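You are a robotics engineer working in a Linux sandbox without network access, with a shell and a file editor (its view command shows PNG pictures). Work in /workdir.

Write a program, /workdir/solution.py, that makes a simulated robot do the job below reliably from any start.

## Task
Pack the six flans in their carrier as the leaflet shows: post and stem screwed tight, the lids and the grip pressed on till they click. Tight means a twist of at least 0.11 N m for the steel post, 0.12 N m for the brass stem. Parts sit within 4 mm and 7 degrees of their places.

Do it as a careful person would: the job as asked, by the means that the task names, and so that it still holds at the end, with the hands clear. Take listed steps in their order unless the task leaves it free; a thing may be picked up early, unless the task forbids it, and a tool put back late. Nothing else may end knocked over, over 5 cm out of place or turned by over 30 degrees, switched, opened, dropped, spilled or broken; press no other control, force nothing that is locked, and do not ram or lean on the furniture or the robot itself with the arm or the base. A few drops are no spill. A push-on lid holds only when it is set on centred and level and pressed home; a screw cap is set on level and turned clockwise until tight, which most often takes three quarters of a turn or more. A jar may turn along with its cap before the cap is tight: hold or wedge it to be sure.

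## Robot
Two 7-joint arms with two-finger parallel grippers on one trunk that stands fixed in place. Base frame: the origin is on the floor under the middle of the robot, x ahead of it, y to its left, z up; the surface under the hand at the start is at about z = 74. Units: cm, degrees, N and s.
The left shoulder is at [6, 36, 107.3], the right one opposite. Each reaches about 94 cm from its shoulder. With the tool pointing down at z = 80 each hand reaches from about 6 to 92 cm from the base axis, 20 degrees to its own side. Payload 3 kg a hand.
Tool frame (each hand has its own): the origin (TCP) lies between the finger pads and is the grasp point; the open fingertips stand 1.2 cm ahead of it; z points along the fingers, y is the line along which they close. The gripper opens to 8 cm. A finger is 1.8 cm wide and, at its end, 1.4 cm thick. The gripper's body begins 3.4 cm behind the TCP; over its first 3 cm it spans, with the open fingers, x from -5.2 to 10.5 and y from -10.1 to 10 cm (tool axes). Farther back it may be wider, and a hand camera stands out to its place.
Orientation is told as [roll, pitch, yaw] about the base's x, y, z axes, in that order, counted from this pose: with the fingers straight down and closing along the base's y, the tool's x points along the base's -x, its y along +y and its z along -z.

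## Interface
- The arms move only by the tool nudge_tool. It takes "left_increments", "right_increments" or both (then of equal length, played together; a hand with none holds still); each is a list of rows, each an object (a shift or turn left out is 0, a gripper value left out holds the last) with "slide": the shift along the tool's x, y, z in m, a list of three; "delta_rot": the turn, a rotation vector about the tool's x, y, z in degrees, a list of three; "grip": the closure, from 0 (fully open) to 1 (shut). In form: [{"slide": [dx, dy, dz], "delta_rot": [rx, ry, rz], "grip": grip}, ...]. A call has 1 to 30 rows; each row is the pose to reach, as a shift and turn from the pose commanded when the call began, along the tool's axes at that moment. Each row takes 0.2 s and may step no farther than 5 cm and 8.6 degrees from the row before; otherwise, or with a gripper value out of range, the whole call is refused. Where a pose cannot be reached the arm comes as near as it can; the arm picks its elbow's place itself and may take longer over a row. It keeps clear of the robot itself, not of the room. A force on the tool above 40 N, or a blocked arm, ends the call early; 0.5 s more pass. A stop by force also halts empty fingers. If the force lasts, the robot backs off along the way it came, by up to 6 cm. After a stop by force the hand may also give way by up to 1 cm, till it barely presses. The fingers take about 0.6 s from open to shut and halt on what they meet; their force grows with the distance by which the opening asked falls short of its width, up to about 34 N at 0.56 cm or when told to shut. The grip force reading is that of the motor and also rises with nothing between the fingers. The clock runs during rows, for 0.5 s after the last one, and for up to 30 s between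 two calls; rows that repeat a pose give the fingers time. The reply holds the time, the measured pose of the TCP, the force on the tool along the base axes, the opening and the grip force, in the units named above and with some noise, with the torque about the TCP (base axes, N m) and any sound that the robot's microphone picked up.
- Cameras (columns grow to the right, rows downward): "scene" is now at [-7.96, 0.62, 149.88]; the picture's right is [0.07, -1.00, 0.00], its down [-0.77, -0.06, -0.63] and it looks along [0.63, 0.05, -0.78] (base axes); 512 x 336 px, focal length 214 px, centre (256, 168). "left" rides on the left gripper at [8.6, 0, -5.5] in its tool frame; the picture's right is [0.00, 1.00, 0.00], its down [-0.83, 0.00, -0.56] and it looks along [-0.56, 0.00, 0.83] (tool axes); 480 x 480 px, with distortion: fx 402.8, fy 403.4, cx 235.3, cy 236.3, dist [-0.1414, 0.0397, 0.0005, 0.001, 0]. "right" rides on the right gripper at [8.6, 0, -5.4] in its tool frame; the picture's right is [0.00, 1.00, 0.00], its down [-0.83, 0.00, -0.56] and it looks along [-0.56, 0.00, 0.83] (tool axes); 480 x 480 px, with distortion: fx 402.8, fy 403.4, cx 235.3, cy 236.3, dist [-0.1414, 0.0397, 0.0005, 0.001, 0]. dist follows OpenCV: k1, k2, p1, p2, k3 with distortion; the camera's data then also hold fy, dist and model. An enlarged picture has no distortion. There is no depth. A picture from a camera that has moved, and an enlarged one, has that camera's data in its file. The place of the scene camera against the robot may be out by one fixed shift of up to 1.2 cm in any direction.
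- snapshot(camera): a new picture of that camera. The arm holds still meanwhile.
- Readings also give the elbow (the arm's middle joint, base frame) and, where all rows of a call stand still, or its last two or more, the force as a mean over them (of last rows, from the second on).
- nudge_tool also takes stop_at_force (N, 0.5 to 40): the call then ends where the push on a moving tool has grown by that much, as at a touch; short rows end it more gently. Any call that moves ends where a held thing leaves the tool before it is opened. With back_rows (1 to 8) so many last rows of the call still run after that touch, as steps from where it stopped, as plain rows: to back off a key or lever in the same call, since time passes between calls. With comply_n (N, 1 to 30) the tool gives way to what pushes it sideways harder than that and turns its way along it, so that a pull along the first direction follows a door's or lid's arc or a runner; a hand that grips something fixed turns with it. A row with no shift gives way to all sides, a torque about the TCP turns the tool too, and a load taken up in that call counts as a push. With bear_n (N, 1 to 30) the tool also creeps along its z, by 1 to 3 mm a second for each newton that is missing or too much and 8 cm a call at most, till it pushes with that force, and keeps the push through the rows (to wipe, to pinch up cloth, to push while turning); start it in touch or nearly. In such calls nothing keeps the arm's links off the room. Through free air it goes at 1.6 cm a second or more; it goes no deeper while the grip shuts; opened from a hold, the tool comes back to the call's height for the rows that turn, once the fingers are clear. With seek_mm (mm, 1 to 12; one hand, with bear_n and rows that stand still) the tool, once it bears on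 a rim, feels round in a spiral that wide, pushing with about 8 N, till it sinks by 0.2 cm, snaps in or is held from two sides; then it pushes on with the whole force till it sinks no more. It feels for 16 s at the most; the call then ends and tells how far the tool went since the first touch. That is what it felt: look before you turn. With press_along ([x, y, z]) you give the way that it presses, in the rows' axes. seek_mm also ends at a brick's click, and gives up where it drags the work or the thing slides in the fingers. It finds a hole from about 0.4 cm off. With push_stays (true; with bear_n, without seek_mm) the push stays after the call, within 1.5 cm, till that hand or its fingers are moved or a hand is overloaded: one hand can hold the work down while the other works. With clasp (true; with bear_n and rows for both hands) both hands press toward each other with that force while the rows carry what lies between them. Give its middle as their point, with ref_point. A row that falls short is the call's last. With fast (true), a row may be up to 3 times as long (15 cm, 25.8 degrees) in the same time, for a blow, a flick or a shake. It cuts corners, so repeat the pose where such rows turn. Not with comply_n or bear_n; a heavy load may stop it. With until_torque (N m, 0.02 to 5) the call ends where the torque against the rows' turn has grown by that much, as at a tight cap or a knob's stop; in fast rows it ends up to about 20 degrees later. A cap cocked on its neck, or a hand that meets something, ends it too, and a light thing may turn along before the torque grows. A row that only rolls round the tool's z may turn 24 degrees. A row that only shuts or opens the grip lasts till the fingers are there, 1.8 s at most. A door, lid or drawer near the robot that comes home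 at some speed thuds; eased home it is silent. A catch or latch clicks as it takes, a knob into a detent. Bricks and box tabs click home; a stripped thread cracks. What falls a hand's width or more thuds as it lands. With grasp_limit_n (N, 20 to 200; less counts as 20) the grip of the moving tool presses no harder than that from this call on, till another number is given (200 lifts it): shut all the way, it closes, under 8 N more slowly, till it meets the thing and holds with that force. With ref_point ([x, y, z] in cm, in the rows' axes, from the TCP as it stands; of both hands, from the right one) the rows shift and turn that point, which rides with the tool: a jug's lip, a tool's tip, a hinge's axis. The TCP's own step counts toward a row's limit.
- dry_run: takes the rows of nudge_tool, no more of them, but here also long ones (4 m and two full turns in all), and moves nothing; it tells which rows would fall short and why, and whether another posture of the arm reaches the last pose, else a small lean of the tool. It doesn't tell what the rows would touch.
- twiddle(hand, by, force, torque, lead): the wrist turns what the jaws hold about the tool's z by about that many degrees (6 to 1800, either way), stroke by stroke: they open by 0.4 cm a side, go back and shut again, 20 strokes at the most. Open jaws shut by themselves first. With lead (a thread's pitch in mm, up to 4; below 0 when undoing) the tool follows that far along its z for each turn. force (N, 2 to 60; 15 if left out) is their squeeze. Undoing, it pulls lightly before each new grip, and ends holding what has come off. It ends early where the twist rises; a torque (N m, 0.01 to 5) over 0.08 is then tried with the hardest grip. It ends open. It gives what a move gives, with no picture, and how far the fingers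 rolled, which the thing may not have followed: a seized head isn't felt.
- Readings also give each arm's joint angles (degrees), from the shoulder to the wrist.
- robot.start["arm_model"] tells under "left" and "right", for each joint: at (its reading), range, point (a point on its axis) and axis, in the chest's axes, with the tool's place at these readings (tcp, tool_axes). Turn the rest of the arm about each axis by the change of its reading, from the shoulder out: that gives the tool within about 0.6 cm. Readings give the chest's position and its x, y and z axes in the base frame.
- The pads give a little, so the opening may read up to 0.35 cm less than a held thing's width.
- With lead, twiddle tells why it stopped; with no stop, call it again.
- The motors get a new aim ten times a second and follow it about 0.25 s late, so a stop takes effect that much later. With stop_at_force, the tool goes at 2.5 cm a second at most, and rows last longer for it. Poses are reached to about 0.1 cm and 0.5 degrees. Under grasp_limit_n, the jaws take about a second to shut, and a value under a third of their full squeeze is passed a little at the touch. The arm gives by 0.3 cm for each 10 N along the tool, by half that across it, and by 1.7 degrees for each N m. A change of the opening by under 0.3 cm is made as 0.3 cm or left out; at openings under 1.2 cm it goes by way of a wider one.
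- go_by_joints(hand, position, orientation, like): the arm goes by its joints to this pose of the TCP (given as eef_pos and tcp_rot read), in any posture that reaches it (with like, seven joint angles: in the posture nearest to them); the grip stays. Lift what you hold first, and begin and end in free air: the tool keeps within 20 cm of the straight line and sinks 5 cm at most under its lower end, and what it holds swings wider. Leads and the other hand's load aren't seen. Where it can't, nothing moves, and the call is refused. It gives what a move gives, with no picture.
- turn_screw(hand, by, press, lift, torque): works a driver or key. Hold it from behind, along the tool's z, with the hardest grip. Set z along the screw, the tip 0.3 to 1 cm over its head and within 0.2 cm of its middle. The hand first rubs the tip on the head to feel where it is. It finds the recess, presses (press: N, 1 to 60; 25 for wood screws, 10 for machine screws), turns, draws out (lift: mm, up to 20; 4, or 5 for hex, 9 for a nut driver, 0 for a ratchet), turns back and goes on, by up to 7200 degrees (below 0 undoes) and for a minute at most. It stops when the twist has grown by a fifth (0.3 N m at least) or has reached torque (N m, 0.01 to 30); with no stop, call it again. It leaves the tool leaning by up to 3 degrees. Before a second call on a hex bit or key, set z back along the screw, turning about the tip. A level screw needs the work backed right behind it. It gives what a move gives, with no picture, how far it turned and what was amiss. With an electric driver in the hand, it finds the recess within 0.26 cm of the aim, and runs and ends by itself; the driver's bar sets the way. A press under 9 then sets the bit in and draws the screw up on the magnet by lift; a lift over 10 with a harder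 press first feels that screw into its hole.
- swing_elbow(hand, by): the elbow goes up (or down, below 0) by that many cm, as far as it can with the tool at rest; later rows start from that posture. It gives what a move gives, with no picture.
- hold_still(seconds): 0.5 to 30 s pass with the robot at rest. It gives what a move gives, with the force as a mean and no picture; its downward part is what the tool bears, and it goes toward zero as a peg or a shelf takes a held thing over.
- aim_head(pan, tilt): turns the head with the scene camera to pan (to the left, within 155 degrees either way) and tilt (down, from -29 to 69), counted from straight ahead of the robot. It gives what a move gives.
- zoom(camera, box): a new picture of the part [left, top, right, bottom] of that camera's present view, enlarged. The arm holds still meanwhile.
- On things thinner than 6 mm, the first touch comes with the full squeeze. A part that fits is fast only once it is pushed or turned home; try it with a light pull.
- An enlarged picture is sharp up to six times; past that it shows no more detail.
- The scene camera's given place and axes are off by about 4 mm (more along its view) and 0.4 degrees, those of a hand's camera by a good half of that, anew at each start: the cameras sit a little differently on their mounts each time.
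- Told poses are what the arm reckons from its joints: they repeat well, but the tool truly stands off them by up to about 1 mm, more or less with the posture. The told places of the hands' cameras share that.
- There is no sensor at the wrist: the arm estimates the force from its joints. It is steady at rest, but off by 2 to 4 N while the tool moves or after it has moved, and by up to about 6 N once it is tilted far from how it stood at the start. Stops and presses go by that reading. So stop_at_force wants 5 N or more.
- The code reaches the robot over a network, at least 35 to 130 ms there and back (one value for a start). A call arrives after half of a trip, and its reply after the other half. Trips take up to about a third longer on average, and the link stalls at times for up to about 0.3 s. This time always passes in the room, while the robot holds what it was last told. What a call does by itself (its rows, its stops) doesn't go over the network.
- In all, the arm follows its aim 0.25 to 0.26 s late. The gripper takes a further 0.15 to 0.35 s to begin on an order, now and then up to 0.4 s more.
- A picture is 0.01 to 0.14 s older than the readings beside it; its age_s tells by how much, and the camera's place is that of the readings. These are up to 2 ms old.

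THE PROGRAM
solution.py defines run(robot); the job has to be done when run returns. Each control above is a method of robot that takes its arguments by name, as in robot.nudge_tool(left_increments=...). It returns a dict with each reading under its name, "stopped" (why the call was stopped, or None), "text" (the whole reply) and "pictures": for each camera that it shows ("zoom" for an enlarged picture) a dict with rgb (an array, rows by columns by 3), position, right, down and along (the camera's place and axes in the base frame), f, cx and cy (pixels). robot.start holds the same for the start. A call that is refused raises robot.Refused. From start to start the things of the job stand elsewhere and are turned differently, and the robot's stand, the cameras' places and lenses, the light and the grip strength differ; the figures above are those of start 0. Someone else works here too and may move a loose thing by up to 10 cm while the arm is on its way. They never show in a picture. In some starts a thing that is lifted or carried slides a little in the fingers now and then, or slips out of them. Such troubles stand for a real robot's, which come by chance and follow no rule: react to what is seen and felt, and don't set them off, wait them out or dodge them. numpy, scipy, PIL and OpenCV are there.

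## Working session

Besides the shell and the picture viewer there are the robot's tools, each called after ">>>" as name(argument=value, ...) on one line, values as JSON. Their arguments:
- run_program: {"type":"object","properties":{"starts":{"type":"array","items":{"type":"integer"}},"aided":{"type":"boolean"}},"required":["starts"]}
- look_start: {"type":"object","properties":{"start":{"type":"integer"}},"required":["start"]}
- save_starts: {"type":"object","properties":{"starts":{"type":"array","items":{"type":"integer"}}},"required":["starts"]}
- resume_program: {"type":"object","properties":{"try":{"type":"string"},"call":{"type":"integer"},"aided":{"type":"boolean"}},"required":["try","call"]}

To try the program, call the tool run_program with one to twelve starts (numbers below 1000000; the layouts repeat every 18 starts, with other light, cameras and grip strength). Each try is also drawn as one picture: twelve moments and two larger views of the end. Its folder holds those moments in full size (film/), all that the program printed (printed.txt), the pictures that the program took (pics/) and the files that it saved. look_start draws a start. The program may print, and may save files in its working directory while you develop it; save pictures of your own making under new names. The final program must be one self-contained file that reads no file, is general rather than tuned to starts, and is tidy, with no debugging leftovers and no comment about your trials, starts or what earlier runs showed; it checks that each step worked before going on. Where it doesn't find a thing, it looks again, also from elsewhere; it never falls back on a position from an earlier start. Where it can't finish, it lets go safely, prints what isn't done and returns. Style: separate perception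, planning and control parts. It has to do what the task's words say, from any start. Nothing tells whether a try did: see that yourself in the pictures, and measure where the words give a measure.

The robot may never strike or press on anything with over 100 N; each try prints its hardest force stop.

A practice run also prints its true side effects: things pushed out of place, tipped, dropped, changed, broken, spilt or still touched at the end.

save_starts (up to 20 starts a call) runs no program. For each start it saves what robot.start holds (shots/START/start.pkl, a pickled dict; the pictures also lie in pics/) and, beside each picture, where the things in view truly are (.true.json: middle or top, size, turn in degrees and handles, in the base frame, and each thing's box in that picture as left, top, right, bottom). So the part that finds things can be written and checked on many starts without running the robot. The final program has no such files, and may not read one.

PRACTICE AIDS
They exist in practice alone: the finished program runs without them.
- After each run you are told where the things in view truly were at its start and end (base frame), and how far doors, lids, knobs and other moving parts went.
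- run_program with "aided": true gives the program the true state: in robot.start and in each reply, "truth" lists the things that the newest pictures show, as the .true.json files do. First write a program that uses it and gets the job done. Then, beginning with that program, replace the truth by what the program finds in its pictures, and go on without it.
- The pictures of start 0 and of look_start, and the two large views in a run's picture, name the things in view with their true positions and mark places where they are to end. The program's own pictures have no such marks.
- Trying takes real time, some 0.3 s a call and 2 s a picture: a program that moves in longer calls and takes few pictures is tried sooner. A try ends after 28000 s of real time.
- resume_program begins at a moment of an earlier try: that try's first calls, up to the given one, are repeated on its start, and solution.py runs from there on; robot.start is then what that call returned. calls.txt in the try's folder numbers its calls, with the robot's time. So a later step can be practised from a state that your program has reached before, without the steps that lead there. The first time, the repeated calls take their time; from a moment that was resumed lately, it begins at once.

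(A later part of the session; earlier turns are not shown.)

```bash
cd /workdir && cat src/c_see.py
```

```text
# ---------------------------------------------------------------------------
# Perception: outlines in pictures
# ---------------------------------------------------------------------------

class View:
    """A picture with its camera. The correction is a shift and a turn in camera axes."""

    def __init__(self, picture, correction):
        self.picture = picture
        told = np.array([picture["right"], picture["down"], picture["along"]], float).T
        self.position = np.asarray(picture["position"], float) + told @ correction[:3]
        self.axes = told @ turn(correction[3:])
        self.focal = np.array([picture["f"], picture.get("fy", picture["f"])])
        self.centre = np.array([picture["cx"], picture["cy"]]) - 0.5
        self.distortion = picture.get("dist", np.zeros(5))
        self.size = np.array(np.shape(picture["rgb"])[1::-1])
        self.channels = {}

    def slopes(self, points):
        local = (np.asarray(points, float) - self.position) @ self.axes
        return np.clip(local[..., :2] / np.maximum(local[..., 2:], 0.5), -9, 9)

    def project(self, points):
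        x, y = np.moveaxis(self.slopes(points), -1, 0)
        k1, k2, p1, p2, k3 = self.distortion
        rr = x * x + y * y
        gain = 1 + rr * (k1 + rr * (k2 + rr * k3))
        bent = np.stack([x * gain + 2 * p1 * x * y + p2 * (rr + 2 * x * x),
                         y * gain + 2 * p2 * x * y + p1 * (rr + 2 * y * y)], axis=-1)
        return bent * self.focal + self.centre

    def pixel_size(self, point):
        return max(5.0, float((point - self.position) @ self.axes[:, 2])) / self.focal[0]

    def shows(self, pixels):
        return np.all((pixels > 2) & (pixels < self.size - 3), axis=-1)

    @cached_property
    def log_colour(self):
        """Logarithms of the colours: their differences hardly depend on the light."""
        rgb = np.asarray(self.picture["rgb"], np.float32)
        return np.log(cv2.GaussianBlur(rgb, (0, 0), 0.7) + 12)

    def channel(self, colour, blur=0.0):
        key = (colour, round(blur, 1))
        if key not in self.channels:
            image = self.log_colour @ np.array(colour, np.float32)
            self.channels[key] = cv2.GaussianBlur(image, (0, 0), blur) if blur else image
        return self.channels[key]


@dataclass
class Fit:
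    """Shapes laid on a picture, with the outline points that edges bear out."""
    pose: Pose
    support: np.ndarray     # for each shape, the share of its outline that is borne out
    points: np.ndarray
    edges: np.ndarray
    normals: np.ndarray


def sample(image, pixels):
    """The values of a one-channel image at (column, row) places."""
    return ndimage.map_coordinates(image, [pixels[..., 1], pixels[..., 0]], order=1, mode="nearest")


def outline(view, shape, pose, count):
    """Evenly spread points of a shape's outline, and their outward normals in the picture."""
    flat = view.slopes(pose.apply(shape.points))
    hull = cv2.convexHull((1000 * flat).astype(np.float32), returnPoints=False)[:, 0]
    loop = np.append(hull, hull[0])
    way = np.append(0, np.cumsum(np.linalg.norm(np.diff(flat[loop], axis=0), axis=1)))

    def along(offset):
        stations = (np.arange(count) + offset) / count * way[-1]
        return np.stack([np.interp(stations, way, c) for c in shape.points[loop].T], axis=1)

    tangents = view.project(pose.apply(along(0.8))) - view.project(pose.apply(along(0.2)))
    normals = tangents[:, ::-1] * [1, -1]
    return along(0.5), normals / (np.linalg.norm(normals, axis=1, keepdims=True) + 1e-9)


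def match(view, shapes, pose, shifts, slack):
    """For each shift of the pose, how well the outlines lie on edges, give or take slack (cm)."""
    width = max(1.5, 0.8 * slack / view.pixel_size(pose.origin))
    scores = []
    for shape in shapes:
        image = view.channel(shape.colour, 0.5 * width)
        points, normals = outline(view, shape, pose, 36)
        pixels = view.project(pose.apply(points) + shifts[..., None, :])
        drop = sample(image, pixels - width * normals) - sample(image, pixels + width * normals)
        scores.append(np.mean(np.tanh(drop / shape.contrast) * view.shows(pixels), axis=-1))
    return np.mean(scores, axis=0)


def scan(view, shapes, pose, reach, step):
    """The (score, pose) pairs within reach in x and y at which the outlines match, best first."""
    xs, ys = (np.arange(-int(r / step), int(r / step) + 1) * step for r in np.broadcast_to(reach, 2))
    shifts = lattice(xs, ys, [0]).reshape(len(ys), len(xs), 3)
    scores = match(view, shapes, pose, shifts, step)
    peaks = (scores == ndimage.maximum_filter(scores, size=5)) & (scores > 0.12)
    order = np.argsort(-scores[peaks])[:40]
    return [(score, pose.shifted(shift)) for score, shift in zip(scores[peaks][order], shifts[peaks][order])]


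def nearest_edges(view, shape, pose, reach):
    """Outline points, their normals, the best edge within reach pixels of each, and its strength."""
    points, normals = outline(view, shape, pose, 120)
    pixels = view.project(pose.apply(points))
    offsets = np.arange(-2 * int(reach + 4), 2 * int(reach + 4) + 1) / 2
    lines = pixels[:, None] + offsets[:, None] * normals[:, None]
    across = normals[:, None, ::-1] * [1, -1]
    image = view.channel(shape.colour)
    profiles = np.mean([sample(image, lines + side * across) for side in (-1, 0, 1)], axis=0)
    drops = -8 * ndimage.gaussian_filter1d(profiles, 1.5, axis=1, order=1) / shape.contrast
    crest = (drops >= ndimage.maximum_filter1d(drops, 3, axis=1)) & (np.abs(offsets) <= reach)
    merit = np.maximum(drops, 0) * crest * view.shows(lines)
    best = np.clip(np.argmax(merit * np.exp(-(offsets / reach) ** 2), axis=1), 1, len(offsets) - 2)
    rows = np.arange(len(pixels))
    before, top, after = (drops[rows, best + k] for k in (-1, 0, 1))
    fine = np.clip((after - before) / (4 * top - 2 * before - 2 * after + 1e-9), -1, 1) / 2
    return points, normals, pixels + (offsets[best] + fine)[:, None] * normals, merit[rows, best]


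def refine(view, shapes, place, play, reach):
    """Fits outlines to the picture's edges, starting up to reach (cm) off.

    place(values) gives the pose for the free values; play tells how far each of
    them may be expected to lie from zero. Blur may swell each outline a little.
    """
    free = len(play)
    play = np.append(play, np.full(len(shapes), 0.5))
    values = np.zeros(len(play))
    pixel = view.pixel_size(place(values[:free]).origin)
    for span in np.geomspace(max(3.0, reach / pixel), 3.0, 5):
        pose = place(values[:free])
        found = [nearest_edges(view, shape, pose, span) for shape in shapes]
        points, normals, edges, strength = (np.array(item) for item in zip(*found))

        def misses(trial):
            pixels = view.project(place(trial[:free]).apply(points))
            return (np.sum((edges - pixels) * normals, axis=-1) - trial[free:, None]).ravel()

        slope = (misses(values) - [misses(values + 0.01 * unit) for unit in np.eye(len(play))]) / 0.01
        for _ in range(4):
            miss = misses(values)
            weighted = slope * np.tanh(strength.ravel()) ** 2 / (1 + (2.5 * miss / span) ** 2) ** 2
            values = values + np.linalg.solve(weighted @ slope.T + np.diag(4 / play ** 2),
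                                              weighted @ miss - 4 * values / play ** 2)
    good = (np.abs(misses(values)).reshape(strength.shape) < max(1.5, 0.08 / pixel)) & (strength > 0.5)
    return Fit(place(values[:free]), good.mean(axis=1), points[good], edges[good], normals[good])


def refine_standing(view, shapes, pose, reach, rise=0.001, tilt=0.01, yaw=0.01):
    """Fits shapes that stand on something; rise, tilt and yaw tell how free these are."""
    def place(values):
        return Pose(pose.origin + values[:3], turn(values[3:]) @ pose.axes)
    return refine(view, shapes, place, [2.0, 2.0, rise, tilt, tilt, yaw], reach)


def best_of(fits, least):
    """The fit with the most support, if it has at least that much."""
    best = max(fits, key=lambda fit: fit.support.mean(), default=None)
    return best if best and best.support.mean() >= least else None


# ---------------------------------------------------------------------------
# Perception: the things of the job
# ---------------------------------------------------------------------------

def has_colour_of(view, part, pose):
    rim = view.project(pose.apply(outline(view, part.shape, pose, 24)[0]))
    inside = rim.mean(axis=0) + np.multiply.outer([0.2, 0.45, 0.7], rim - rim.mean(axis=0))
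    tests = (((1, -1, 0), part.redness), ((0, 1, -1), part.yellowness))
    return all(low < np.median(sample(view.channel(colour), inside)) < high for colour, (low, high) in tests)


def sightings(view, world, part, around, reach):
    """(quality, pose) for each such part that stands within reach of a pose."""
    step = 0.4 if np.max(reach) > 8 else 0.2
    found = []
    for score, pose in scan(view, [part.shape], around, reach, step):
        middle = pose.origin + part.height / 2 * UP
        if score > 0.45 and has_colour_of(view, part, pose) and world.in_plain_sight(view.position, middle):
            fit = refine_standing(view, [part.shape], pose, 1.25 * step)
            if score + fit.support[0] > (1.0 if part in (TIER, STEM) else 1.25):
                found.append((score + fit.support[0], fit.pose))
    return found


def distinct(found, part):
    """The poses of these sightings, clearest first, without those that overlap a clearer one."""
    kept = []
    for _, pose in sorted(found, key=lambda sighting: -sighting[0]):
        if all(apart(pose.origin, other.origin) > 1.5 * part.radius for other in kept):
            kept.append(pose)
    return kept


def find_parts(view, world, part, around, reach):
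    return distinct(sightings(view, world, part, around, reach), part)


def find_leaflet(view):
    guesses = [guess for yaw in range(-24, 25, 3)
               for guess in scan(view, [LEAFLET], Pose.upright((82, 0), TABLE, yaw), (16, 26), 0.5)[:3]]
    guesses.sort(key=lambda guess: -guess[0])
    fit = best_of([refine_standing(view, [LEAFLET], pose, 1.0, yaw=10) for _, pose in guesses[:12]], 0.3)
    return fit and fit.pose


def find_base(view, leaflet):
    """The empty base: the red disc with a steel washer, not a red hub, in its middle."""
    for disc in find_parts(view, World(leaflet), TIER, Pose.upright((62, 0), TABLE + FEET), (30, 45)):
        washer = view.project(disc.apply(turned((0.3, 0.8), (0.7, 0.8), sides=12)))
        if np.median(sample(view.channel((1, -1, 0)), washer)) < 0.7:
            return disc.at_height(TABLE)
    return None


def find_holder(view, world, around, reach):
    """The holder, from the brass stem in its socket. Its x axis points from the post to the stem."""
    shapes = [HOLDER, STEM.shape.at(SOCKET)]
    for stem in find_parts(view, world, STEM, around.at_height(TABLE + SOCKET[2]), reach):
        guesses = []
        for yaw in range(0, 360, 4):
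            pose = Pose.upright(stem.origin, TABLE, yaw).shifted(-SOCKET[0] * heading(yaw))
            guesses += scan(view, shapes, pose, 0.3, 0.15)[:1]
        guesses.sort(key=lambda guess: -guess[0])
        fit = best_of([refine_standing(view, shapes, pose, 0.3, yaw=10) for _, pose in guesses[:4]], 0.4)
        if fit and fit.support[0] > 0.45 and has_room(world, STEM, stem):
            return fit.pose
    return None


def has_room(world, part, pose):
    """Whether a part can stand there, beside the things that are known to lie on the table."""
    return all(apart(pose.origin, thing.pose.origin) > part.radius + thing.part.radius - 0.5
               for thing in world.loose if thing.part not in SCREWED)


def find_missing(world, looks):
    """Adds to the world what it lacks, from looks given as (view, middle, reach)."""
    for part in (TIER, MOULD, LID, GRIP):
        found = [sighting for view, around, reach in looks if world.missing(part)
                 for sighting in sightings(view, world, part, around, reach)]
        for pose in distinct(found, part):
            if world.missing(part) and has_room(world, part, pose):
                world.loose.append(Thing(part, pose))
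    for view, around, reach in looks:
        holder = (world.missing(STEM) or world.missing(POST)) and find_holder(view, world, around, reach)
        if holder:
            world.set_holder(holder)


def deck_shapes(world):
    """What shows of the carrier from above: a disc, and a ring, mould or lid at each place."""
    floor = 0.0 if world.tier else FEET
    shapes = [DISC.at(floor * UP)]
    for ring in RING_PLACES:
        stack = [slot for slot in world.packed
                 if slot.on_tier == bool(world.tier) and apart(slot.offset, ring) < 1]
        if stack:
            shapes.append(stack[-1].part.shape.at(stack[-1].offset))
        else:
            shapes += [shape.at(ring + floor * UP) for shape in RING]
    return shapes


def find_deck(view, world, tilt):
    """The pose of the carrier's open level, which may have moved and turned, and may tilt so much."""
    shapes = deck_shapes(world)
    last = Pose.upright(world.deck.origin, world.deck.z, world.deck.yaw)
    guesses = [last]
    for _, pose in scan(view, shapes[:1], last, 12.0, 0.4)[:2]:
        disc = refine_standing(view, shapes[:1], pose, 0.5).pose
        turns = [Pose.upright(disc.origin, disc.z, last.yaw + by) for by in range(-60, 61, 3)]
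        guesses.append(max(turns, key=lambda guess: match(view, shapes[1:], guess, np.zeros(3), 0.2)))
    fit = best_of([refine_standing(view, shapes, guess, 0.5, tilt=tilt, yaw=5) for guess in guesses], 0.3)
    return fit and fit.pose.at_height(last.z)


def find_again(view, world, thing):
    """A loose thing's pose, from a hand camera's picture of the place where it was."""
    if thing.part in SCREWED:
        holder = find_holder(view, world, world.holder @ Pose(SOCKET), 4.0)
        return holder and holder @ world.holder.inverse() @ thing.pose
    for pose in find_parts(view, world, thing.part, thing.pose, 4.0):
        return find_deck(view, World(tier=pose), tilt=0.01) if thing.part is TIER else pose
    return None


def find_between_fingers(view, hand, part, pose, slides=(0.0,)):
    """The pose of a part that is expected there, or lower by one of these slides.

    Only a round rim tells its distance well enough to be placed across the fingers, too.
    """
    shapes = [DISC, HUB_HOLE] if part is TIER else [part.shape]
    shifts = -np.outer(slides, UP)
    scores = match(view, shapes, pose, shifts, 0.15) * (1 - 0.05 * np.abs(slides))
    hold = hand.inverse() @ pose.shifted(shifts[np.argmax(scores)])

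    def place(values):
        return hand @ Pose(values[:3], turn([0, values[3], 0])) @ hold

    across, pitch = (0.2, 1.0) if part in (MOULD, LID) else (0.001, 0.01)
    fit = refine(view, shapes, place, [across, 0.1, 0.3, pitch], 0.35)
    return fit.pose if fit.support.sum() > 0.35 else None


def shows_at(view, part, home):
    """Whether the part shows in its place. Its top may lean a little with the loose tier."""
    fit = refine_standing(view, [part.shape], home, 0.5)
    print(' shows', fit.support.round(2), round(apart(fit.pose.origin, home.origin), 2))  #DBG
    return fit.support[0] > 0.35 and apart(fit.pose.origin, home.origin) < 0.6


def find_bare_base(view, around):
    """The empty base, in a picture of a camera that isn't calibrated yet."""
    disc = [DISC.at(FEET * UP)]
    fit = best_of([refine_standing(view, disc, pose, 0.9, rise=0.5)
                   for _, pose in scan(view, disc, around, 12.0, 0.5)[:3]], 0.3)
    return fit and fit.pose.at_height(TABLE)


def calibrate(pictures, base):
    """A hand camera's correction, from pictures of the base taken from several sides."""
    disc = DISC.at(FEET * UP)
    correction = np.zeros(6)
    for _ in range(3):
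        views = [View(picture, correction) for picture in pictures]
        fits = [refine_standing(view, [disc], base, 0.9, rise=0.5) for view in views]

        def misses(values):
            foot = [values[6], values[7], TABLE]
            along = [np.sum((fit.edges - View(picture, values[:6]).project(fit.points + foot)) * fit.normals, axis=1)
                     for picture, fit in zip(pictures, fits)]
            return np.concatenate([np.concatenate(along) - values[8], 12 * values[:6], 6 * values[8:]])

        solved = least_squares(misses, np.r_[correction, base.origin[:2], 0.0]).x
        correction, base = solved[:6], Pose.upright(solved[6:8], TABLE)
    if min(fit.support[0] for fit in fits) < 0.35 or max(apart(f.pose.origin, base.origin) for f in fits) > 0.15:
        return None
    return correction
```

```bash
cd /workdir && cat src/d_plan.py src/e_ctrl.py
```

```text
# ---------------------------------------------------------------------------
# Planning
# ---------------------------------------------------------------------------
# A hand's frame lies at the TCP with z up through the wrist, y along the
# closing of the fingers and the camera on its -x side.

SIDES = {"left": 1, "right": -1}
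CAMERA = np.array([-8.6, 0.0, 5.5])
WRIST = 20.7
WRIST_OFFSET = 8.8
WRIST_REACH = (23.5, 71.0)
WRIST_TURN = 140.0
STANDOFF = 7.0
ROOM = 3.0
PITCHES = (0, -4, 4, -8, 8, -13, 13, -19, 19, -26, 26)


@dataclass
class Load:
    """A part in the fingers, its pose in the hand's frame, and where it stood before."""
    part: Part
    hold: Pose
    source: Pose


def shoulder(side):
    return np.array([6.0, 36.0 * SIDES[side], 107.3])


def rest_pose(side):
    return Pose.upright((45.0, 52.0 * SIDES[side]), 103.0)


def middle_yaw(side, place):
    """The hand's yaw over a place when its last joint is in the middle of its range."""
    return bearing(place - shoulder(side)) - 45 * SIDES[side]


def hand_pose(place, yaw, pitch=0.0):
    return Pose(np.array(place, float), turn(yaw * UP) @ turn([0, pitch, 0]))


def stance(side, pose):
    """A hand pose as x, y, z, yaw, pitch, the yaw counted the way that the wrist can turn."""
    middle = middle_yaw(side, pose.origin)
    pitch = -np.degrees(np.arcsin(pose.axes[2, 0]))
    return np.r_[pose.origin, middle + wrap(pose.yaw - middle), pitch]


def moved_to(side, pose, place):
    """The hand at another place, with the same yaw and pitch."""
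    return hand_pose(place, *stance(side, pose)[3:])


def straight_path(side, start, goal, pace):
    """Hand poses from start to goal, at most pace (cm) and 8 degrees apart."""
    first, last = stance(side, start), stance(side, goal)
    change = last - first
    count = int(np.ceil(max(np.linalg.norm(change[:3]) / pace, np.linalg.norm(change[3:]) / 7.5, 1)))
    return [hand_pose(s[:3], s[3], s[4]) for s in np.linspace(first, last, count + 1)[1:]]


def overreach(side, pose):
    """By how much the wrist would be too far from the shoulder, or too near."""
    axis = pose.axes[:, 2]
    arm = pose.origin + WRIST * axis - shoulder(side)
    length = np.hypot(np.linalg.norm(np.cross(arm, axis)) - WRIST_OFFSET, arm @ axis)
    return max(WRIST_REACH[0] - length, length - WRIST_REACH[1], 0.0)


def wrist_turn(side, pose):
    return abs(wrap(pose.yaw - middle_yaw(side, pose.origin)))


def strain(side, pose):
    """Zero where the arm can take this pose; otherwise it grows with the shortfall."""
    return overreach(side, pose) + max(0.0, wrist_turn(side, pose) - WRIST_TURN)


def drawn_in(side, pose):
    """The pose, moved toward the shoulder as far as it takes to reach it."""
    inward = heading(bearing(shoulder(side) - pose.origin))
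    return min((pose.shifted(by * inward) for by in range(12)), key=lambda near: overreach(side, near))


def hand_points(opening, load=None):
    """Points on the fingers, the gripper, its camera, the wrist and the load."""
    fingers = [lattice([-0.9, 0, 0.9], np.outer([-1, 1], opening / 2 + np.array(spread)).ravel(), [z])
               for z, spread in ((-1.2, (0, 1.4)), (0.9, (0, 1.4)), (2.1, (1.2, 2.7)), (3.3, (2.5, 4.2)))]
    body = lattice([-2.7, 0, 2.7], np.linspace(-10.2, 10.2, 11), [3.4, 8.0])
    box = lattice([5.2], [-3, 0, 3], [4.5, 8.0])
    camera = lattice([-5.0, -8.0, -11.7], [-1.5, 1.5], [4.7, 9.0])
    points = fingers + [body, box, camera, turned((4.8, 12.0), (5.0, 20.0), sides=12)]
    if load:
        radius = load.part.radius
        points.append(load.hold.apply(turned((radius, 0.0), (radius / 2, 0.0), sides=16)))
    return np.vstack(points)


def crowding(obstacles, points, poses):
    """A cost that grows as the points, at any of these poses, come near the obstacles."""
    gaps = obstacles.gaps(np.vstack([pose.apply(points) for pose in poses]))
    return float(sum(weight * np.sum(np.maximum(wanted - gaps, 0) ** 2)
                     for wanted, weight in ((ROOM, 1), (1.2, 25), (0.2, 1000))))


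def backed_off(pose, distance):
    return pose.shifted(distance * pose.axes[:, 2])


def standoff(part):
    """How far from its grasp the hand sees the whole part."""
    return STANDOFF + (4.0 if part is TIER else 0.0)


def grasp_poses(thing, pitch):
    """(cost, hand pose) for the grasps that a thing offers to a hand with this pitch."""
    part = thing.part
    heights = {part.grasp + 0.8 * np.sin(np.radians(abs(pitch))): 0.0}
    if part is MOULD:
        heights[part.height + 0.3] = 6.0
    yaws = HUB_FLATS if part is TIER else np.arange(0, 360, part.symmetry)
    return [(cost, hand_pose(thing.pose.origin + height * UP, thing.pose.yaw + yaw, pitch))
            for height, cost in heights.items() for yaw in yaws]


def best_grasp(world, thing, side, home=None):
    """The cost and the pose of that hand's best way to take a thing that is to go home."""
    part = thing.part
    obstacles, points = world.obstacles(without=thing), hand_points(part.opening)
    across = max(0.0, -SIDES[side] * thing.pose.origin[1])
    best = (np.inf, None)
    for pitch in PITCHES[:1] if part in SCREWED else PITCHES:
        effort = 0.4 * abs(pitch) + 0.2 * across
        if across > 32 or best[0] < effort + 1:
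            break
        if home and all(strain(side, pose) for _, pose in grasp_poses(Thing(part, home), pitch)):
            continue
        for cost, pose in grasp_poses(thing, pitch):
            cost += effort + (wrist_turn(side, pose) / 100) ** 2
            way = [backed_off(pose, share * standoff(part)) for share in (0.0, 0.5, 1.0)]
            if cost < best[0] and not any(strain(side, step) for step in way):
                cost += crowding(obstacles, points, way)
                if cost < best[0]:
                    best = (cost, pose)
    return best


def choose_grasp(world, things, home, busy_side):
    """Which of these things to take, with which hand and in which pose.

    Easy ones go first, and so do those that the growing carrier would shut in.
    """
    options = []
    for thing in things:
        urgency = max(0.0, 22 - apart(thing.pose.origin, world.base.origin))
        for side in SIDES:
            cost, pose = best_grasp(world, thing, side, home)
            options.append((cost + 2 * (side != busy_side) - urgency, thing, side, pose))
    cost, *choice = min(options, key=lambda option: option[0])
    if cost > 200:
        raise Mishap(f"no hand can get at the {things[0].part.name}")
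    return choice


def will_be_shut_in(world, thing, packed):
    """Whether a thing gets much harder to take once these slots are filled."""
    later = replace(world, packed=packed, tier=world.base.shifted(TIER_SLOT.offset))
    now, then = (min(best_grasp(state, thing, side)[0] for side in SIDES) for state in (world, later))
    return then > now + 6


def free_spot(world, side, near):
    """A place on the table with room around it, easy to reach and not far from here."""
    obstacles = world.obstacles()

    def cost(place):
        room = obstacles.gaps(place[None] - 10 * UP)[:-1].min()
        shortfall = overreach(side, Pose(place + 3 * UP)) + overreach(side, Pose(place + [6, 0, 12]))
        return (6 * max(0.0, 8 - room) + 4 * max(0.0, 23 - apart(place, world.base.origin))
                + 50 * shortfall + apart(place, near))

    return Pose(min(lattice(np.arange(36, 69, 2), SIDES[side] * np.arange(-10, 51, 2), [TABLE]), key=cost))


def choose_placing(world, side, hand, load, home, opening):
    """The yaw, counted from that of home, at which the load is best set down there."""
    obstacles, points = world.obstacles(), hand_points(opening)

    def cost(yaw):
        pose = placing_pose(side, load, home, yaw)
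        swing = abs(stance(side, pose)[3] - stance(side, hand)[3])
        return crowding(obstacles, points, [pose]) + 100 * strain(side, pose) + swing / 90

    return min(range(0, 360, load.part.symmetry), key=cost)


def placing_pose(side, load, home, yaw):
    pose = home @ Pose(np.zeros(3), turn(yaw * UP)) @ load.hold.inverse()
    return moved_to(side, pose, pose.origin)


def choose_viewpoint(world, place):
    """The hand and the pose from which its camera overlooks a place on the table."""
    obstacles, points = world.obstacles(), hand_points(8.0)

    def cost(option):
        side, pose = option
        hidden = not world.in_plain_sight(pose.apply(CAMERA), place + UP)
        return (crowding(obstacles, points, [pose]) + 100 * strain(side, pose) + 20 * hidden
                + apart(pose.origin, place) + wrist_turn(side, pose) / 50 - 0.3 * SIDES[side] * place[1])

    return min(((side, drawn_in(side, hand_pose(place - 6 * heading(yaw) + 27 * UP, yaw)))
                for side in SIDES for yaw in range(0, 360, 20)), key=cost)


def holder_viewpoint(side, holder):
    """A pose from which the hand's camera sees the holder broadside."""
    poses = [holder @ hand_pose([0, -1.5 * way, 14.0], 90 * way) for way in (1, -1)]
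    return drawn_in(side, min(poses, key=lambda pose: abs(pose.yaw) + 10 * strain(side, drawn_in(side, pose))))


def clear_height(obstacles, points, pose):
    """The pose, raised as far as it takes to leave room under the points."""
    for _ in range(30):
        if obstacles.clearance(pose.apply(points)) >= ROOM:
            break
        pose = pose.shifted(0.5 * UP)
    return pose


def choose_route(obstacles, points, side, start, goal):
    """Corners of a way up, across and down: as low as there is room, and bent if need be."""
    middle = (stance(side, start) + stance(side, goal)) / 2
    best = (np.inf, None)
    for rise in np.arange(0.0, 25.0, 1.0):
        z = max(start.z, goal.z) + rise
        for bend in (0.0, -10.0, 10.0, -22.0):
            effort = 0.25 * rise + 0.15 * abs(bend)
            if effort >= best[0]:
                continue
            detour = [hand_pose([middle[0] + bend, middle[1], z], *middle[3:])] if bend else []
            corners = [start.at_height(z), *detour, goal.at_height(z)]
            way = corners[:1] + [pose for a, b in zip(corners, corners[1:]) for pose in straight_path(side, a, b, 2.5)]
            cost = effort + 3 * crowding(obstacles, points, way) + 20 * max(overreach(side, p) for p in way)
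            if cost < best[0]:
                best = (cost, corners + [goal])
    return best[1]


# ---------------------------------------------------------------------------
# Control
# ---------------------------------------------------------------------------

TO_TOOL = np.array([-1.0, 1.0, -1.0])   # from the hand's frame to the robot's tool frame
FINGERTIP = 1.2
THREAD_PITCH_MM = 1.25
TIGHT = 0.22
PRESSES = (12, 17, 22, 26, 30)


class Cameras:
    """Takes pictures, each with the correction found for its camera."""

    def __init__(self, robot):
        self.robot = robot
        self.corrections = {name: np.zeros(6) for name in ("scene", *SIDES)}

    def aim(self, pan, tilt):
        self.robot.aim_head(pan=pan, tilt=tilt)

    def look(self, camera):
        return View(self.robot.snapshot(camera=camera)["pictures"][camera], self.corrections[camera])

    def enlarge(self, wide, points):
        """An enlarged scene picture of the part of the wide one that shows these points."""
        pixels = np.clip(wide.project(points), 0, wide.size)
        box = [int(value) for value in (*pixels.min(axis=0), *pixels.max(axis=0))]
        return View(self.robot.zoom(camera="scene", box=box)["pictures"]["zoom"], self.corrections["scene"])


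class Arm:
    """One arm with its gripper. Both arms share the newest readings."""

    def __init__(self, robot, side, readings):
        self.robot, self.side, self.readings = robot, side, readings
        self.load = None
        self.clicked = False    # whether a click was heard since the load was taken

    @property
    def pose(self):
        axes = Rotation.from_euler("xyz", self.readings[f"{self.side}_tcp_rot"], degrees=True).as_matrix()
        return Pose(np.array(self.readings[f"{self.side}_eef_pos"], float), axes)

    @property
    def opening(self):
        return self.readings[f"{self.side}_gripper_width"]

    @property
    def points(self):
        return hand_points(self.opening, self.load)

    def grips(self, part):
        return abs(self.opening - part.width) < 0.25 + 0.12 * part.width

    def command(self, control, **arguments):
        try:
            reply = control(**arguments)
        except self.robot.Refused as refusal:
            raise Mishap(f"the {self.side} arm refused a move: {refusal}") from refusal
        self.readings.update(reply)
        self.clicked |= bool(re.search(r"heard.*(snap|click)", reply["text"]))
        if self.load and not self.grips(self.load.part):
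            name, self.load = self.load.part.name, None
            raise Mishap(f"the {name} slipped out of the fingers")
        return reply

    def send(self, rows, **options):
        return self.command(self.robot.nudge_tool, **{f"{self.side}_increments": rows}, **options)

    def move(self, goal, pace, **options):
        """Moves straight toward a pose. Returns why it was stopped, or None."""
        for _ in range(4):
            back = self.pose.inverse()
            steps = [back @ pose for pose in straight_path(self.side, self.pose, goal, pace)]
            rows = [{"slide": (TO_TOOL * step.origin / 100).tolist(),
                     "delta_rot": (TO_TOOL * Rotation.from_matrix(step.axes).as_rotvec(degrees=True)).tolist()}
                    for step in steps[:30]]
            stopped = self.send(rows, **options)["stopped"]
            if stopped or len(steps) <= 30:
                break
        return stopped

    def miss(self, goal):
        """How far the fingers, or a point 7 cm from them, are from where the goal has them."""
        marks = np.vstack([np.zeros(3), np.diag([7.0, 7.0, -7.0])])
        return float(np.linalg.norm(self.pose.apply(marks) - goal.apply(marks), axis=1).max())

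    def reach(self, goal, pace=4.0, within=0.5):
        """Goes to a pose through free air."""
        for _ in range(3):
            if self.miss(goal) > within:
                stopped = self.move(goal, pace)
                if stopped:
                    raise Mishap(f"the {self.side} arm was stopped: {stopped}")
        if self.miss(goal) > within + 0.5:
            raise Mishap(f"the {self.side} arm fell short of its aim")

    def rise_to(self, z):
        if z > self.pose.z + 0.3:
            self.move(self.pose.at_height(z), pace=2.0)

    def feel_toward(self, goal, pace, force=5.0):
        """Moves slowly toward a pose. Returns whether it met something on the way."""
        return bool(self.move(goal, pace, stop_at_force=force))

    def set_opening(self, opening):
        self.load = None
        if abs(self.opening - opening) > 0.25:
            self.send([{"grip": float(np.clip(1 - opening / 8, 0, 1))}])

    def pinch(self, part):
        self.send([{"grip": 1.0}], grasp_limit_n=part.squeeze)
        if not self.grips(part):
            raise Mishap(f"the fingers missed the {part.name}")

    def close_on(self, thing):
        self.pinch(thing.part)
        hold = self.pose.inverse() @ thing.pose
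        self.load = Load(thing.part, Pose(hold.origin * [1, 0, 1], hold.axes), thing.pose)
        self.clicked = False

    def press(self, force, **options):
        """Pushes straight down with this force."""
        if self.pose.tilt > 3:
            options["press_along"] = (TO_TOOL * (-UP @ self.pose.axes)).tolist()
        self.send([{}] * 6, bear_n=force, **options)

    def press_home(self):
        """Pushes harder and harder till the load clicks. Returns whether it did."""
        for force in PRESSES:
            if not self.clicked:
                self.press(force, comply_n=2)
        return self.clicked

    def screw_down(self):
        """Turns what is between the fingers clockwise and lets go. Returns whether it came tight."""
        self.load = None
        for _ in range(3):
            stopped = self.command(self.robot.twiddle, hand=self.side, by=1800, force=20,
                                   torque=TIGHT, lead=THREAD_PITCH_MM)["stopped"]
            if stopped:
                return "torque asked" in stopped
        return False


class Hands:
    """Both arms: one works while the other rests out of its way."""

    def __init__(self, robot, world):
        readings = dict(robot.start)
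        self.world = world
        self.arms = {side: Arm(robot, side, readings) for side in SIDES}
        self.arm = self.arms["left"]

    def spread(self):
        for side, arm in self.arms.items():
            arm.reach(rest_pose(side))

    def travel(self, goal, within=0.5):
        arm = self.arm
        if arm.miss(goal) <= within:
            return
        for corner in choose_route(self.world.obstacles(), arm.points, arm.side, arm.pose, goal):
            arm.reach(corner, 3.0 if arm.load else 4.0)
        arm.reach(goal, within=within)

    def rest(self):
        self.travel(rest_pose(self.arm.side))

    def use(self, side):
        if side != self.arm.side:
            self.rest()
            self.arm = self.arms[side]
        return self.arm
```

```bash
cd /workdir && cat src/f_job.py && cat dev/log.py && cat dev/ed.py dev/tl.py dev/tr.sh
```

```text
# ---------------------------------------------------------------------------
# The job: looking
# ---------------------------------------------------------------------------

HEAD_AIMS = ((0, 48), (12, 44), (-12, 44), (0, 54))
QUARTERS = [Pose.upright((x, y), TABLE) for x in (41, 79) for y in (32, -32)]
PATCHES = lattice([40, 60, 80], [-48, -16, 16, 48], [TABLE])


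class Scout:
    """Takes the cameras where they are needed and keeps the world up to date."""

    def __init__(self, robot, hands, world):
        self.cameras, self.hands, self.world = Cameras(robot), hands, world

    def get_bearings(self):
        """Calibrates all cameras on the base, and finds the parts."""
        self.hands.spread()
        self.sight_fixtures()
        for side in SIDES:
            self.calibrate_hand(side)
        self.hands.rest()
        base = self.world.base
        wide = self.sight_fixtures()
        shift = base.origin - self.world.base.origin
        if np.linalg.norm(shift) < 3.5:
            self.cameras.corrections["scene"][:3] += shift @ wide.axes
            self.world.base, self.world.leaflet = base, self.world.leaflet.shifted(shift)
        self.survey()

    def sight_fixtures(self):
        cameras, world = self.cameras, self.world
        for aim in HEAD_AIMS:
            cameras.aim(*aim)
            wide = cameras.look("scene")
            leaflet = find_leaflet(cameras.enlarge(wide, lattice([68, 104], [-45, 45], [TABLE, 102])))
            base = leaflet and find_base(cameras.enlarge(wide, lattice([32, 100], [-42, 42], [TABLE])), leaflet)
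            if base:
                world.leaflet, world.base = leaflet, base
                return wide
        raise Mishap("the leaflet or the base is nowhere to be seen")

    def calibrate_hand(self, side):
        self.hands.use(side)
        for height in (14, 16, 18):
            pictures = [self.sight_bare_base(height, SIDES[side] * swing) for swing in (110, 0, -110)]
            correction = calibrate(pictures, self.world.base)
            if correction is not None:
                self.cameras.corrections[side] = correction
                self.sight_deck(height, self.hands.arm.pose)
                return
        raise Mishap(f"the {side} camera's pictures of the base don't agree")

    def sight_bare_base(self, height, swing):
        world, side = self.world, self.hands.arm.side
        for higher in (0, 0, 3, 6):
            over = world.base.origin + (height + higher) * UP
            self.hands.travel(drawn_in(side, hand_pose(over, middle_yaw(side, over) + swing)))
            view = self.cameras.look(side)
            base = find_bare_base(view, world.base)
            if base:
                world.base = base
                if apart(base.origin, over) < 2.5:
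                    return view.picture
        raise Mishap(f"the {side} camera doesn't show the base")

    def survey(self):
        """Finds the loose things anew, as far as the head can see them."""
        self.hands.rest()
        cameras, world = self.cameras, self.world
        wide = cameras.look("scene")
        world.loose = [thing for thing in world.loose
                       if thing.part in SCREWED or not world.in_plain_sight(wide.position, thing.pose.origin + UP, 2.0)]
        find_missing(world, [(cameras.enlarge(wide, quarter.apply(lattice([-24, 24], [-38, 38], [0, 6]))),
                              quarter, (21, 34)) for quarter in QUARTERS])

    def search(self, near):
        """Looks for missing things with the hands' cameras, beginning at this place."""
        world = self.world
        for place in [near, *sorted(PATCHES, key=lambda patch: (patch[1] * near[1] < 0, apart(patch, near)))]:
            if not any(world.missing(part) for part in PARTS):
                return
            around = Pose.upright(place, TABLE)
            side, viewpoint = choose_viewpoint(world, around.origin)
            self.hands.use(side)
            self.hands.travel(viewpoint)
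            find_missing(world, [(self.cameras.look(side), around, 18)])

    def sight_deck(self, height, like=None):
        """Looks down on the carrier, with the hand turned like that, and notes where it stands."""
        world, arm = self.world, self.hands.arm
        if not like:
            middle = middle_yaw(arm.side, world.deck.origin)
            like = hand_pose(world.deck.origin, middle + np.clip(wrap(arm.pose.yaw - middle), -120, 120))
        for _ in range(4):
            over = moved_to(arm.side, like, world.deck.origin + height * UP)
            self.hands.travel(drawn_in(arm.side, clear_height(world.obstacles(), arm.points, over)))
            view = self.cameras.look(arm.side)
            if arm.load:
                self.sight_load(view)
            deck = find_deck(view, world, tilt=2.0 if world.tier else 0.01)
            if not deck:
                height += 4
                continue
            world.set_deck(deck)
            if apart(deck.origin, over.origin) < 1.0:
                return view
        raise Mishap("the carrier isn't in view")

    def sight_thing(self, thing):
        """Notes where a loose thing stands now."""
        world = self.world
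        pose = find_again(self.cameras.look(self.hands.arm.side), world, thing)
        if not pose:
            world.forget(thing)
            raise Mishap(f"the {thing.part.name} isn't where it was")
        if thing.part in SCREWED:
            world.set_holder(pose @ thing.pose.inverse() @ world.holder)
        thing.pose = pose

    def still_stands(self, thing):
        """Whether a thing is under the open fingers, where it was seen last."""
        arm = self.hands.arm
        pose = find_between_fingers(self.cameras.look(arm.side), arm.pose, thing.part, thing.pose)
        return pose is not None and apart(pose.origin, thing.pose.origin) < 0.5

    def sight_load(self, view=None):
        """Notes how the load sits in the fingers. Returns how far it has slid."""
        arm = self.hands.arm
        view, load = view or self.cameras.look(arm.side), arm.load
        pose = find_between_fingers(view, arm.pose, load.part, arm.pose @ load.hold, np.arange(-0.4, 2.4, 0.05))
        if not pose or load.part in SCREWED:
            return 0.0
        before, load.hold = load.hold, arm.pose.inverse() @ pose
        return before.z - load.hold.z


# ---------------------------------------------------------------------------
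# The job: packing
# ---------------------------------------------------------------------------

ATTEMPTS = 5
RELEASE = 1.3
TIER_SKEW = 2.0


class Packer:
    """Takes the leaflet's steps one by one, and checks each of them."""

    def __init__(self, robot):
        self.world = World()
        self.hands = Hands(robot, self.world)
        self.scout = Scout(robot, self.hands, self.world)
        self.last_hold = None   # the side and pose of the hand that let go of the last part

    @property
    def arm(self):
        return self.hands.arm

    def run(self):
        to_do = list(SLOTS)
        try:
            self.scout.get_bearings()
            self.scout.search(self.world.base.origin + [14, 0, 0])
            for slot in SLOTS:
                self.pack(slot)
                to_do.remove(slot)
            print("The six flans are packed.")
        except Mishap as mishap:
            print(f"Giving up: {mishap}. Not done: {', '.join(slot.part.name for slot in to_do)}.")
        self.leave()

    def pack(self, slot):
        for attempt in range(ATTEMPTS):
            try:
                if attempt:
                    self.recover()
                if slot not in self.world.packed:
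                    self.keep_grip_free(slot)
                    self.pick(slot.part, self.world.home(slot))
                    self.seat(slot)
                self.check(slot)
                return
            except Mishap as mishap:
                print(f"Setback: {mishap}.")
        raise Mishap(f"the {slot.part.name} isn't in its place after {ATTEMPTS} attempts")

    # -- taking and putting down

    def pick(self, part, home=None):
        thing, grasp = self.approach(part, home)
        arm = self.arm
        arm.reach(backed_off(grasp, part.height - part.grasp + 2.0), pace=2.5, within=0.15)
        if part not in SCREWED and not self.scout.still_stands(thing):
            self.world.forget(thing)
            raise Mishap(f"the {part.name} isn't under the fingers")
        if arm.feel_toward(grasp, 0.5, force=6.0) and arm.miss(grasp) > 0.3:
            raise Mishap(f"the fingers met something on their way to the {part.name}")
        self.world.loose.remove(thing)
        arm.close_on(thing)
        arm.reach(grasp.shifted(2.5 * UP), pace=1.0)
        if self.scout.sight_load() > 0.5:
            raise Mishap(f"the {part.name} slid in the fingers")

    def approach(self, part, home):
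        """Brings an open hand over such a part. Returns the thing and the grasp for it."""
        world = self.world
        things = world.things(part)
        if not things:
            raise Mishap(f"no {part.name} is in sight")
        for _ in range(4):
            thing, side, grasp = choose_grasp(world, things, home, self.arm.side)
            things, before = [thing], thing.pose
            self.hands.use(side).set_opening(part.opening)
            self.hands.travel(holder_viewpoint(side, world.holder) if part in SCREWED
                              else backed_off(grasp, standoff(part)))
            self.scout.sight_thing(thing)
            if apart(thing.pose.origin, before.origin) < 1.2 and abs(wrap(thing.pose.yaw - before.yaw)) < 6:
                grasp = thing.pose @ before.inverse() @ grasp
                self.hands.travel(backed_off(grasp, standoff(part)), within=1.5)
                return thing, grasp
        raise Mishap(f"the {part.name} doesn't stay put")

    def set_down(self, place):
        """Stands the load on the table or in the holder."""
        arm, load, part = self.arm, self.arm.load, self.arm.load.part
        yaw = choose_placing(self.world, arm.side, arm.pose, load, place, part.opening)
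        goal = placing_pose(arm.side, load, place, yaw)
        if arm.miss(goal.at_height(arm.pose.z)) > 0.6 or arm.pose.z > goal.z + 3:
            self.hands.travel(goal.shifted(3.0 * UP), within=0.15)
        arm.feel_toward(goal.shifted(-0.3 * UP), 0.3)
        arm.set_opening(part.opening)
        self.world.loose.append(Thing(part, place @ Pose.upright((0, 0), 0, yaw)))
        arm.reach(backed_off(goal, part.height - part.grasp + 2.5), pace=2.0)

    def keep_grip_free(self, slot):
        """Before a level is built, moves the grip aside if that level would shut it in."""
        world = self.world
        built = {SLOTS[0]: SLOTS[:SLOTS.index(TIER_SLOT)], TIER_SLOT: SLOTS[:-1]}.get(slot)
        if built and any(will_be_shut_in(world, grip, built) for grip in world.things(GRIP)):
            self.pick(GRIP)
            self.set_down(free_spot(world, self.arm.side, self.arm.pose.origin))

    # -- fitting

    def seat(self, slot):
        """Sets the load in its slot, makes it fast and lets go of it."""
        world, arm, part = self.world, self.arm, slot.part
        yaw = choose_placing(world, arm.side, arm.pose, arm.load, world.home(slot), part.width + RELEASE)

        def goal():
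            return placing_pose(arm.side, arm.load, world.home(slot), yaw)

        if part is not TIER:
            self.scout.sight_deck(13.0, goal())
        self.hands.travel(goal().shifted((part.entry + 0.9) * UP))
        self.scout.sight_load()
        arm.reach(goal().shifted((part.entry + 0.6) * UP), within=0.13)
        arm.feel_toward(goal().shifted(-0.6 * UP), 0.25)
        print(part.name, 'gap', round(arm.pose.z - goal().z, 2))  #DBG
        if arm.pose.z - goal().z > part.gap and not arm.clicked:
            arm.press(9, seek_mm=4)
            print('Seek', part.name, round(arm.pose.z - goal().z, 2))  #DBG
            if arm.pose.z - goal().z > part.gap and not arm.clicked:
                raise Mishap(f"the {part.name} doesn't find its seat")
        if part in PRESSED and not arm.press_home():
            raise Mishap(f"the {part.name} didn't click")
        world.pack(slot)
        if part in SCREWED and arm.screw_down():
            world.tight.append(slot)
        self.let_go(slot)

    def let_go(self, slot):
        arm = self.arm
        self.last_hold = (arm.side, arm.pose)
        arm.set_opening(slot.part.width + RELEASE)
        arm.rise_to(self.world.home(slot).z + slot.part.height + 2.4)

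    def take_hold(self, slot):
        """Closes the fingers again on the part that was let go last."""
        (side, like), part = self.last_hold, slot.part
        arm = self.hands.use(side)
        grasp = moved_to(side, like, self.world.home(slot).origin + part.grasp * UP)
        arm.set_opening(part.opening)
        self.hands.travel(grasp.shifted((part.height - part.grasp + 2.4) * UP), within=0.15)
        if arm.feel_toward(grasp, 0.5, force=6.0) and arm.miss(grasp) > 0.4:
            raise Mishap(f"the fingers met something on their way to the {part.name}")
        arm.pinch(part)

    # -- checking

    def check(self, slot):
        if slot.part in SCREWED:
            self.check_screwed(slot)
        else:
            self.check_by_sight(slot)
        if slot in (TIER_SLOT, LAST_LID_SLOT):
            self.line_up_tier(slot)

    def check_by_sight(self, slot):
        for height in (17.0, 21.0):
            view = self.scout.sight_deck(height)
            if shows_at(view, slot.part, self.world.home(slot)):
                return
        if slot.part is MOULD:
            self.world.packed.remove(slot)
        raise Mishap(f"the {slot.part.name} doesn't show in its place")

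    def check_screwed(self, slot):
        """Touches the top of the post or stem to feel that it is down, and tightens it if need be."""
        world, arm = self.world, self.arm
        for _ in range(2):
            top = moved_to(arm.side, arm.pose, world.home(slot).origin + (slot.part.height + FINGERTIP) * UP)
            self.hands.travel(top.shifted(1.2 * UP))
            arm.set_opening(0.0)
            arm.feel_toward(top.shifted(-0.7 * UP), 0.2)
            proud = arm.pose.z - top.z
            print(slot.part.name, 'proud', round(proud, 2))  #DBG
            arm.rise_to(top.z + 2.0)
            self.scout.sight_deck(17.0)
            if abs(proud) < 0.35 and slot in world.tight:
                return
            print('Again', slot.part.name, round(proud, 2))  #DBG
            self.take_hold(slot)
            if arm.screw_down():
                world.tight.append(slot)
            self.let_go(slot)
        raise Mishap(f"the {slot.part.name} isn't screwed down tight")

    def line_up_tier(self, handle):
        """Turns the tier, by its hub or by a lid's knob, till its rings stand over those of the base."""
        world = self.world
        for _ in range(3):
            print('Skew' if abs(world.skew) > TIER_SKEW else 'skew', round(world.skew, 1))  #DBG
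            if abs(world.skew) < TIER_SKEW:
                return
            self.take_hold(handle)
            post = Pose(world.tier.origin)
            back = post @ Pose.upright((0, 0), 0, -world.skew) @ post.inverse()
            self.arm.feel_toward(back @ self.arm.pose, 0.1, force=8.0)
            self.let_go(handle)
            self.scout.sight_deck(17.0)
        if abs(world.skew) > 2 * TIER_SKEW:
            raise Mishap("the tier doesn't line up with the base")

    # -- setbacks

    def clear_hand(self):
        """Puts back what the hand holds, and lifts it clear."""
        arm = self.arm
        if arm.load:
            if apart(arm.pose.origin, arm.load.source.origin) > 2:
                arm.rise_to(arm.pose.z + arm.load.part.entry + 1.0)
            self.set_down(arm.load.source)
        arm.set_opening(float(np.clip(arm.opening + 1.2, 3.0, 8.0)))
        arm.rise_to(min(arm.pose.z + 7.0, rest_pose(arm.side).z))

    def recover(self):
        self.clear_hand()
        here = self.arm.pose.origin
        self.scout.survey()
        self.scout.search(here)

    def leave(self):
        try:
            if self.world.base:
                self.clear_hand()
                self.hands.rest()
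        except Mishap as mishap:
            print(f"The hand isn't back at rest: {mishap}.")


def run(robot):
    Packer(robot).run()


# ---- development wrapper
import builtins, traceback, pickle as _pk, time as _time
_run = run
class _Spy:
    def __init__(s, robot):
        s._r = robot; s.start = robot.start; s.Refused = robot.Refused; s.n = 0; s.f = open('trace.txt', 'w'); s.log = []
        s.T = robot.start.get('truth'); s.read = dict(robot.start); s.t = 0; s.rel = None; s.H = list(s.T or [])
    def __getattr__(s, name):
        fn = getattr(s._r, name)
        def call(**kw):
            r = fn(**kw); s.n += 1; s.read.update(r)
            side = kw.get('hand') or ('left' if 'left_increments' in kw else 'right' if 'right_increments' in kw else None)
            rows = kw.get(f'{side}_increments')
            opts = {k: (np.round(v, 2).tolist() if isinstance(v, list) else v) for k, v in kw.items() if 'increments' not in k and k != 'hand'}
            line = f"{s.n} t{s.read['time']} {name.replace('nudge_tool','n')} {opts or ''}"
            if side:
                g = lambda k: s.read[f'{side}_{k}']
                line += f" {side[0].upper()} {len(rows) if rows else ''}{'g' if rows and 'grip' in rows[0] else ''} p{g('eef_pos')} r{g('tcp_rot')} F{g('wrist_force')} w{g('gripper_width')}"
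                extra = [l[:170] for l in r['text'].split('\n') if l.strip() and not l.startswith(('time', 'left_', 'right_', 'chest', 'head ', 'left joints', 'right joints'))]
                if extra: line += ' | ' + ' | '.join(extra)
            T = r.get('truth'); ev = ''
            if T and s.T:
                held = None
                if side and s.read[f'{side}_grasp_force'] > 8:
                    H = Pose(np.array(g('eef_pos')), Rotation.from_euler('xyz', g('tcp_rot'), degrees=True).as_matrix())
                    t = min(T, key=lambda t: np.linalg.norm(H.apply([0, 0, -1.3]) - t['centre']))
                    rel = H.inverse().apply(t['centre'])
                    if np.linalg.norm(rel) < 4.5:
                        held = t; line += f" HELD {t['name'].split()[-1]} {rel.round(2)} tilt{t['tilt']}"
                        now = np.r_[rel, abs(t['tilt'] - H.tilt) / 10]
                        if s.rel is not None and np.abs(now - s.rel).max() > 0.22: ev += f" SLID {t['name']} {s.rel.round(2)} -> {now.round(2)}"
                        s.rel = now
                if side and held is None: s.rel = None
                for t in T:
                    same = [np.linalg.norm(np.subtract(t['centre'], o['centre'])) for o in s.H if o['name'] == t['name']]
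                    if not same or min(same) > 0.05: s.H.append(t)
                    if t is not held and same and 0.7 < min(same) < 12 and (side or 0) and 'lid' not in t['name'] or t is not held and same and 0.7 < min(same) < 12 and side: ev += f" MOVED {t['name']} by>={min(same):.1f} to {t['centre']} yaw{t['yaw']} tilt{t['tilt']}"
                s.T = T
            s.f.write(line + ev + '\n'); s.f.flush()
            if ev: builtins.print(f"[{s.n} t{s.read['time']}]" + ev)
            if r.get('pictures'):
                job = _jobs[-1]
                s.log.append(dict(n=s.n, name=name, camera=kw.get('camera'), truth=T, pic=list(r['pictures'].values())[0], cor={k: v.copy() for k, v in job.scout.cameras.corrections.items()},
                    read={k: v for k, v in s.read.items() if k.startswith(('left_', 'right_'))}, stack=[f.name for f in traceback.extract_stack()[-7:-1]],
                    packed=[SLOTS.index(x) for x in job.world.packed], poses={k: (getattr(job.world, k).origin, getattr(job.world, k).axes) for k in ('leaflet', 'holder', 'base', 'tier') if getattr(job.world, k)},
                    loose=[(t.part.name, t.pose.origin, t.pose.axes) for t in job.world.loose],
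                    load=job.arm.load and (job.arm.load.part.name, job.arm.load.hold.origin, job.arm.load.hold.axes), side=job.arm.side))
            return r
        return call
_jobs = []
_init = Packer.__init__
def _init2(self, robot): _jobs.append(self); _init(self, robot)
Packer.__init__ = _init2
def run(robot):
    global print
    np.set_printoptions(suppress=True, precision=2, linewidth=200)
    spy = _Spy(robot)
    def print(*a):
        text = ' '.join(map(str, a)); spy.f.write('## ' + text + '\n'); spy.f.flush()
        if text[:1].isupper(): builtins.print(f'[{spy.n}]', text)
    try: _run(spy)
    except Exception: builtins.print(traceback.format_exc()[-900:])
    builtins.print('packed', len(_jobs[-1].world.packed), 'cpu', round(_time.process_time()))
    _pk.dump(spy.log, open('log.pkl', 'wb')); _pk.dump(spy.T, open('end.pkl', 'wb'))
def sub(p,*pairs):
    p='/workdir/'+p; s=open(p).read()
    for a,b in pairs:
        assert s.count(a)==1,(p,a,s.count(a))
        s=s.replace(a,b)
    open(p,'w').write(s)
def between(p,a,b,new):
    p='/workdir/'+p; s=open(p).read(); i=s.index(a); j=s.index(b,i+1) if b else len(s)
    open(p,'w').write(s[:i]+new+s[j:])
import sys,glob,pickle,time; sys.path.insert(0,'/workdir/dev')
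import sol
from sol import *
import vis
np.set_printoptions(suppress=True,precision=2,linewidth=200)
PARTS={p.name:p for p in (MOULD,LID,POST,TIER,STEM,GRIP)}
def log(run): return pickle.load(open(f'/workdir/runs/{run}/log.pkl','rb'))
def view(e): return View(e['pic'],e['cor'][e['camera']])
def world(e): return World(**{k:Pose(*v) for k,v in e['poses'].items()},loose=[Thing(PARTS[n],Pose(o,a)) for n,o,a in e['loose']],packed=[SLOTS[i] for i in e['packed']])
def hand(e,side=None):
    side=side or e['side']; r=e['read']; return Pose(np.array(r[side+'_eef_pos']),Rotation.from_euler('xyz',r[side+'_tcp_rot'],degrees=True).as_matrix())
def draw(v,items=(),text='',k=1):
    im=cv2.resize(np.array(v.picture['rgb']),None,fx=k,fy=k,interpolation=cv2.INTER_CUBIC)
    for shape,pose in items:
        for q in (v.project(pose.apply(outline(v,shape,pose,50)[0]))+.5)*k: cv2.circle(im,(int(q[0]),int(q[1])),1,(0,255,0),-1)
    cv2.putText(im,str(text),(3,14),0,0.5,(255,255,0)); return im
#!/bin/sh
# run from to
awk -v a=$2 -v b=$3 '$1!="##"{n=$1} n>=a && n<=b' /workdir/runs/$1/trace.txt | sed -e "s/snapshot {'camera': //" -e 's/; the commanded pose[^A-Z|]*//' -e 's/the force on the tool changed by as much as was asked/FORCE/' -e "s/'stop_at_force': /saf/" -e "s/'grasp_limit_n': /lim/" -e 's/ (left hand)//;s/ (right hand)//' -e 's/, /,/g' -e 's/  */ /g' -e 's/ SLID.*//' | cut -c1-${4:-210}
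```

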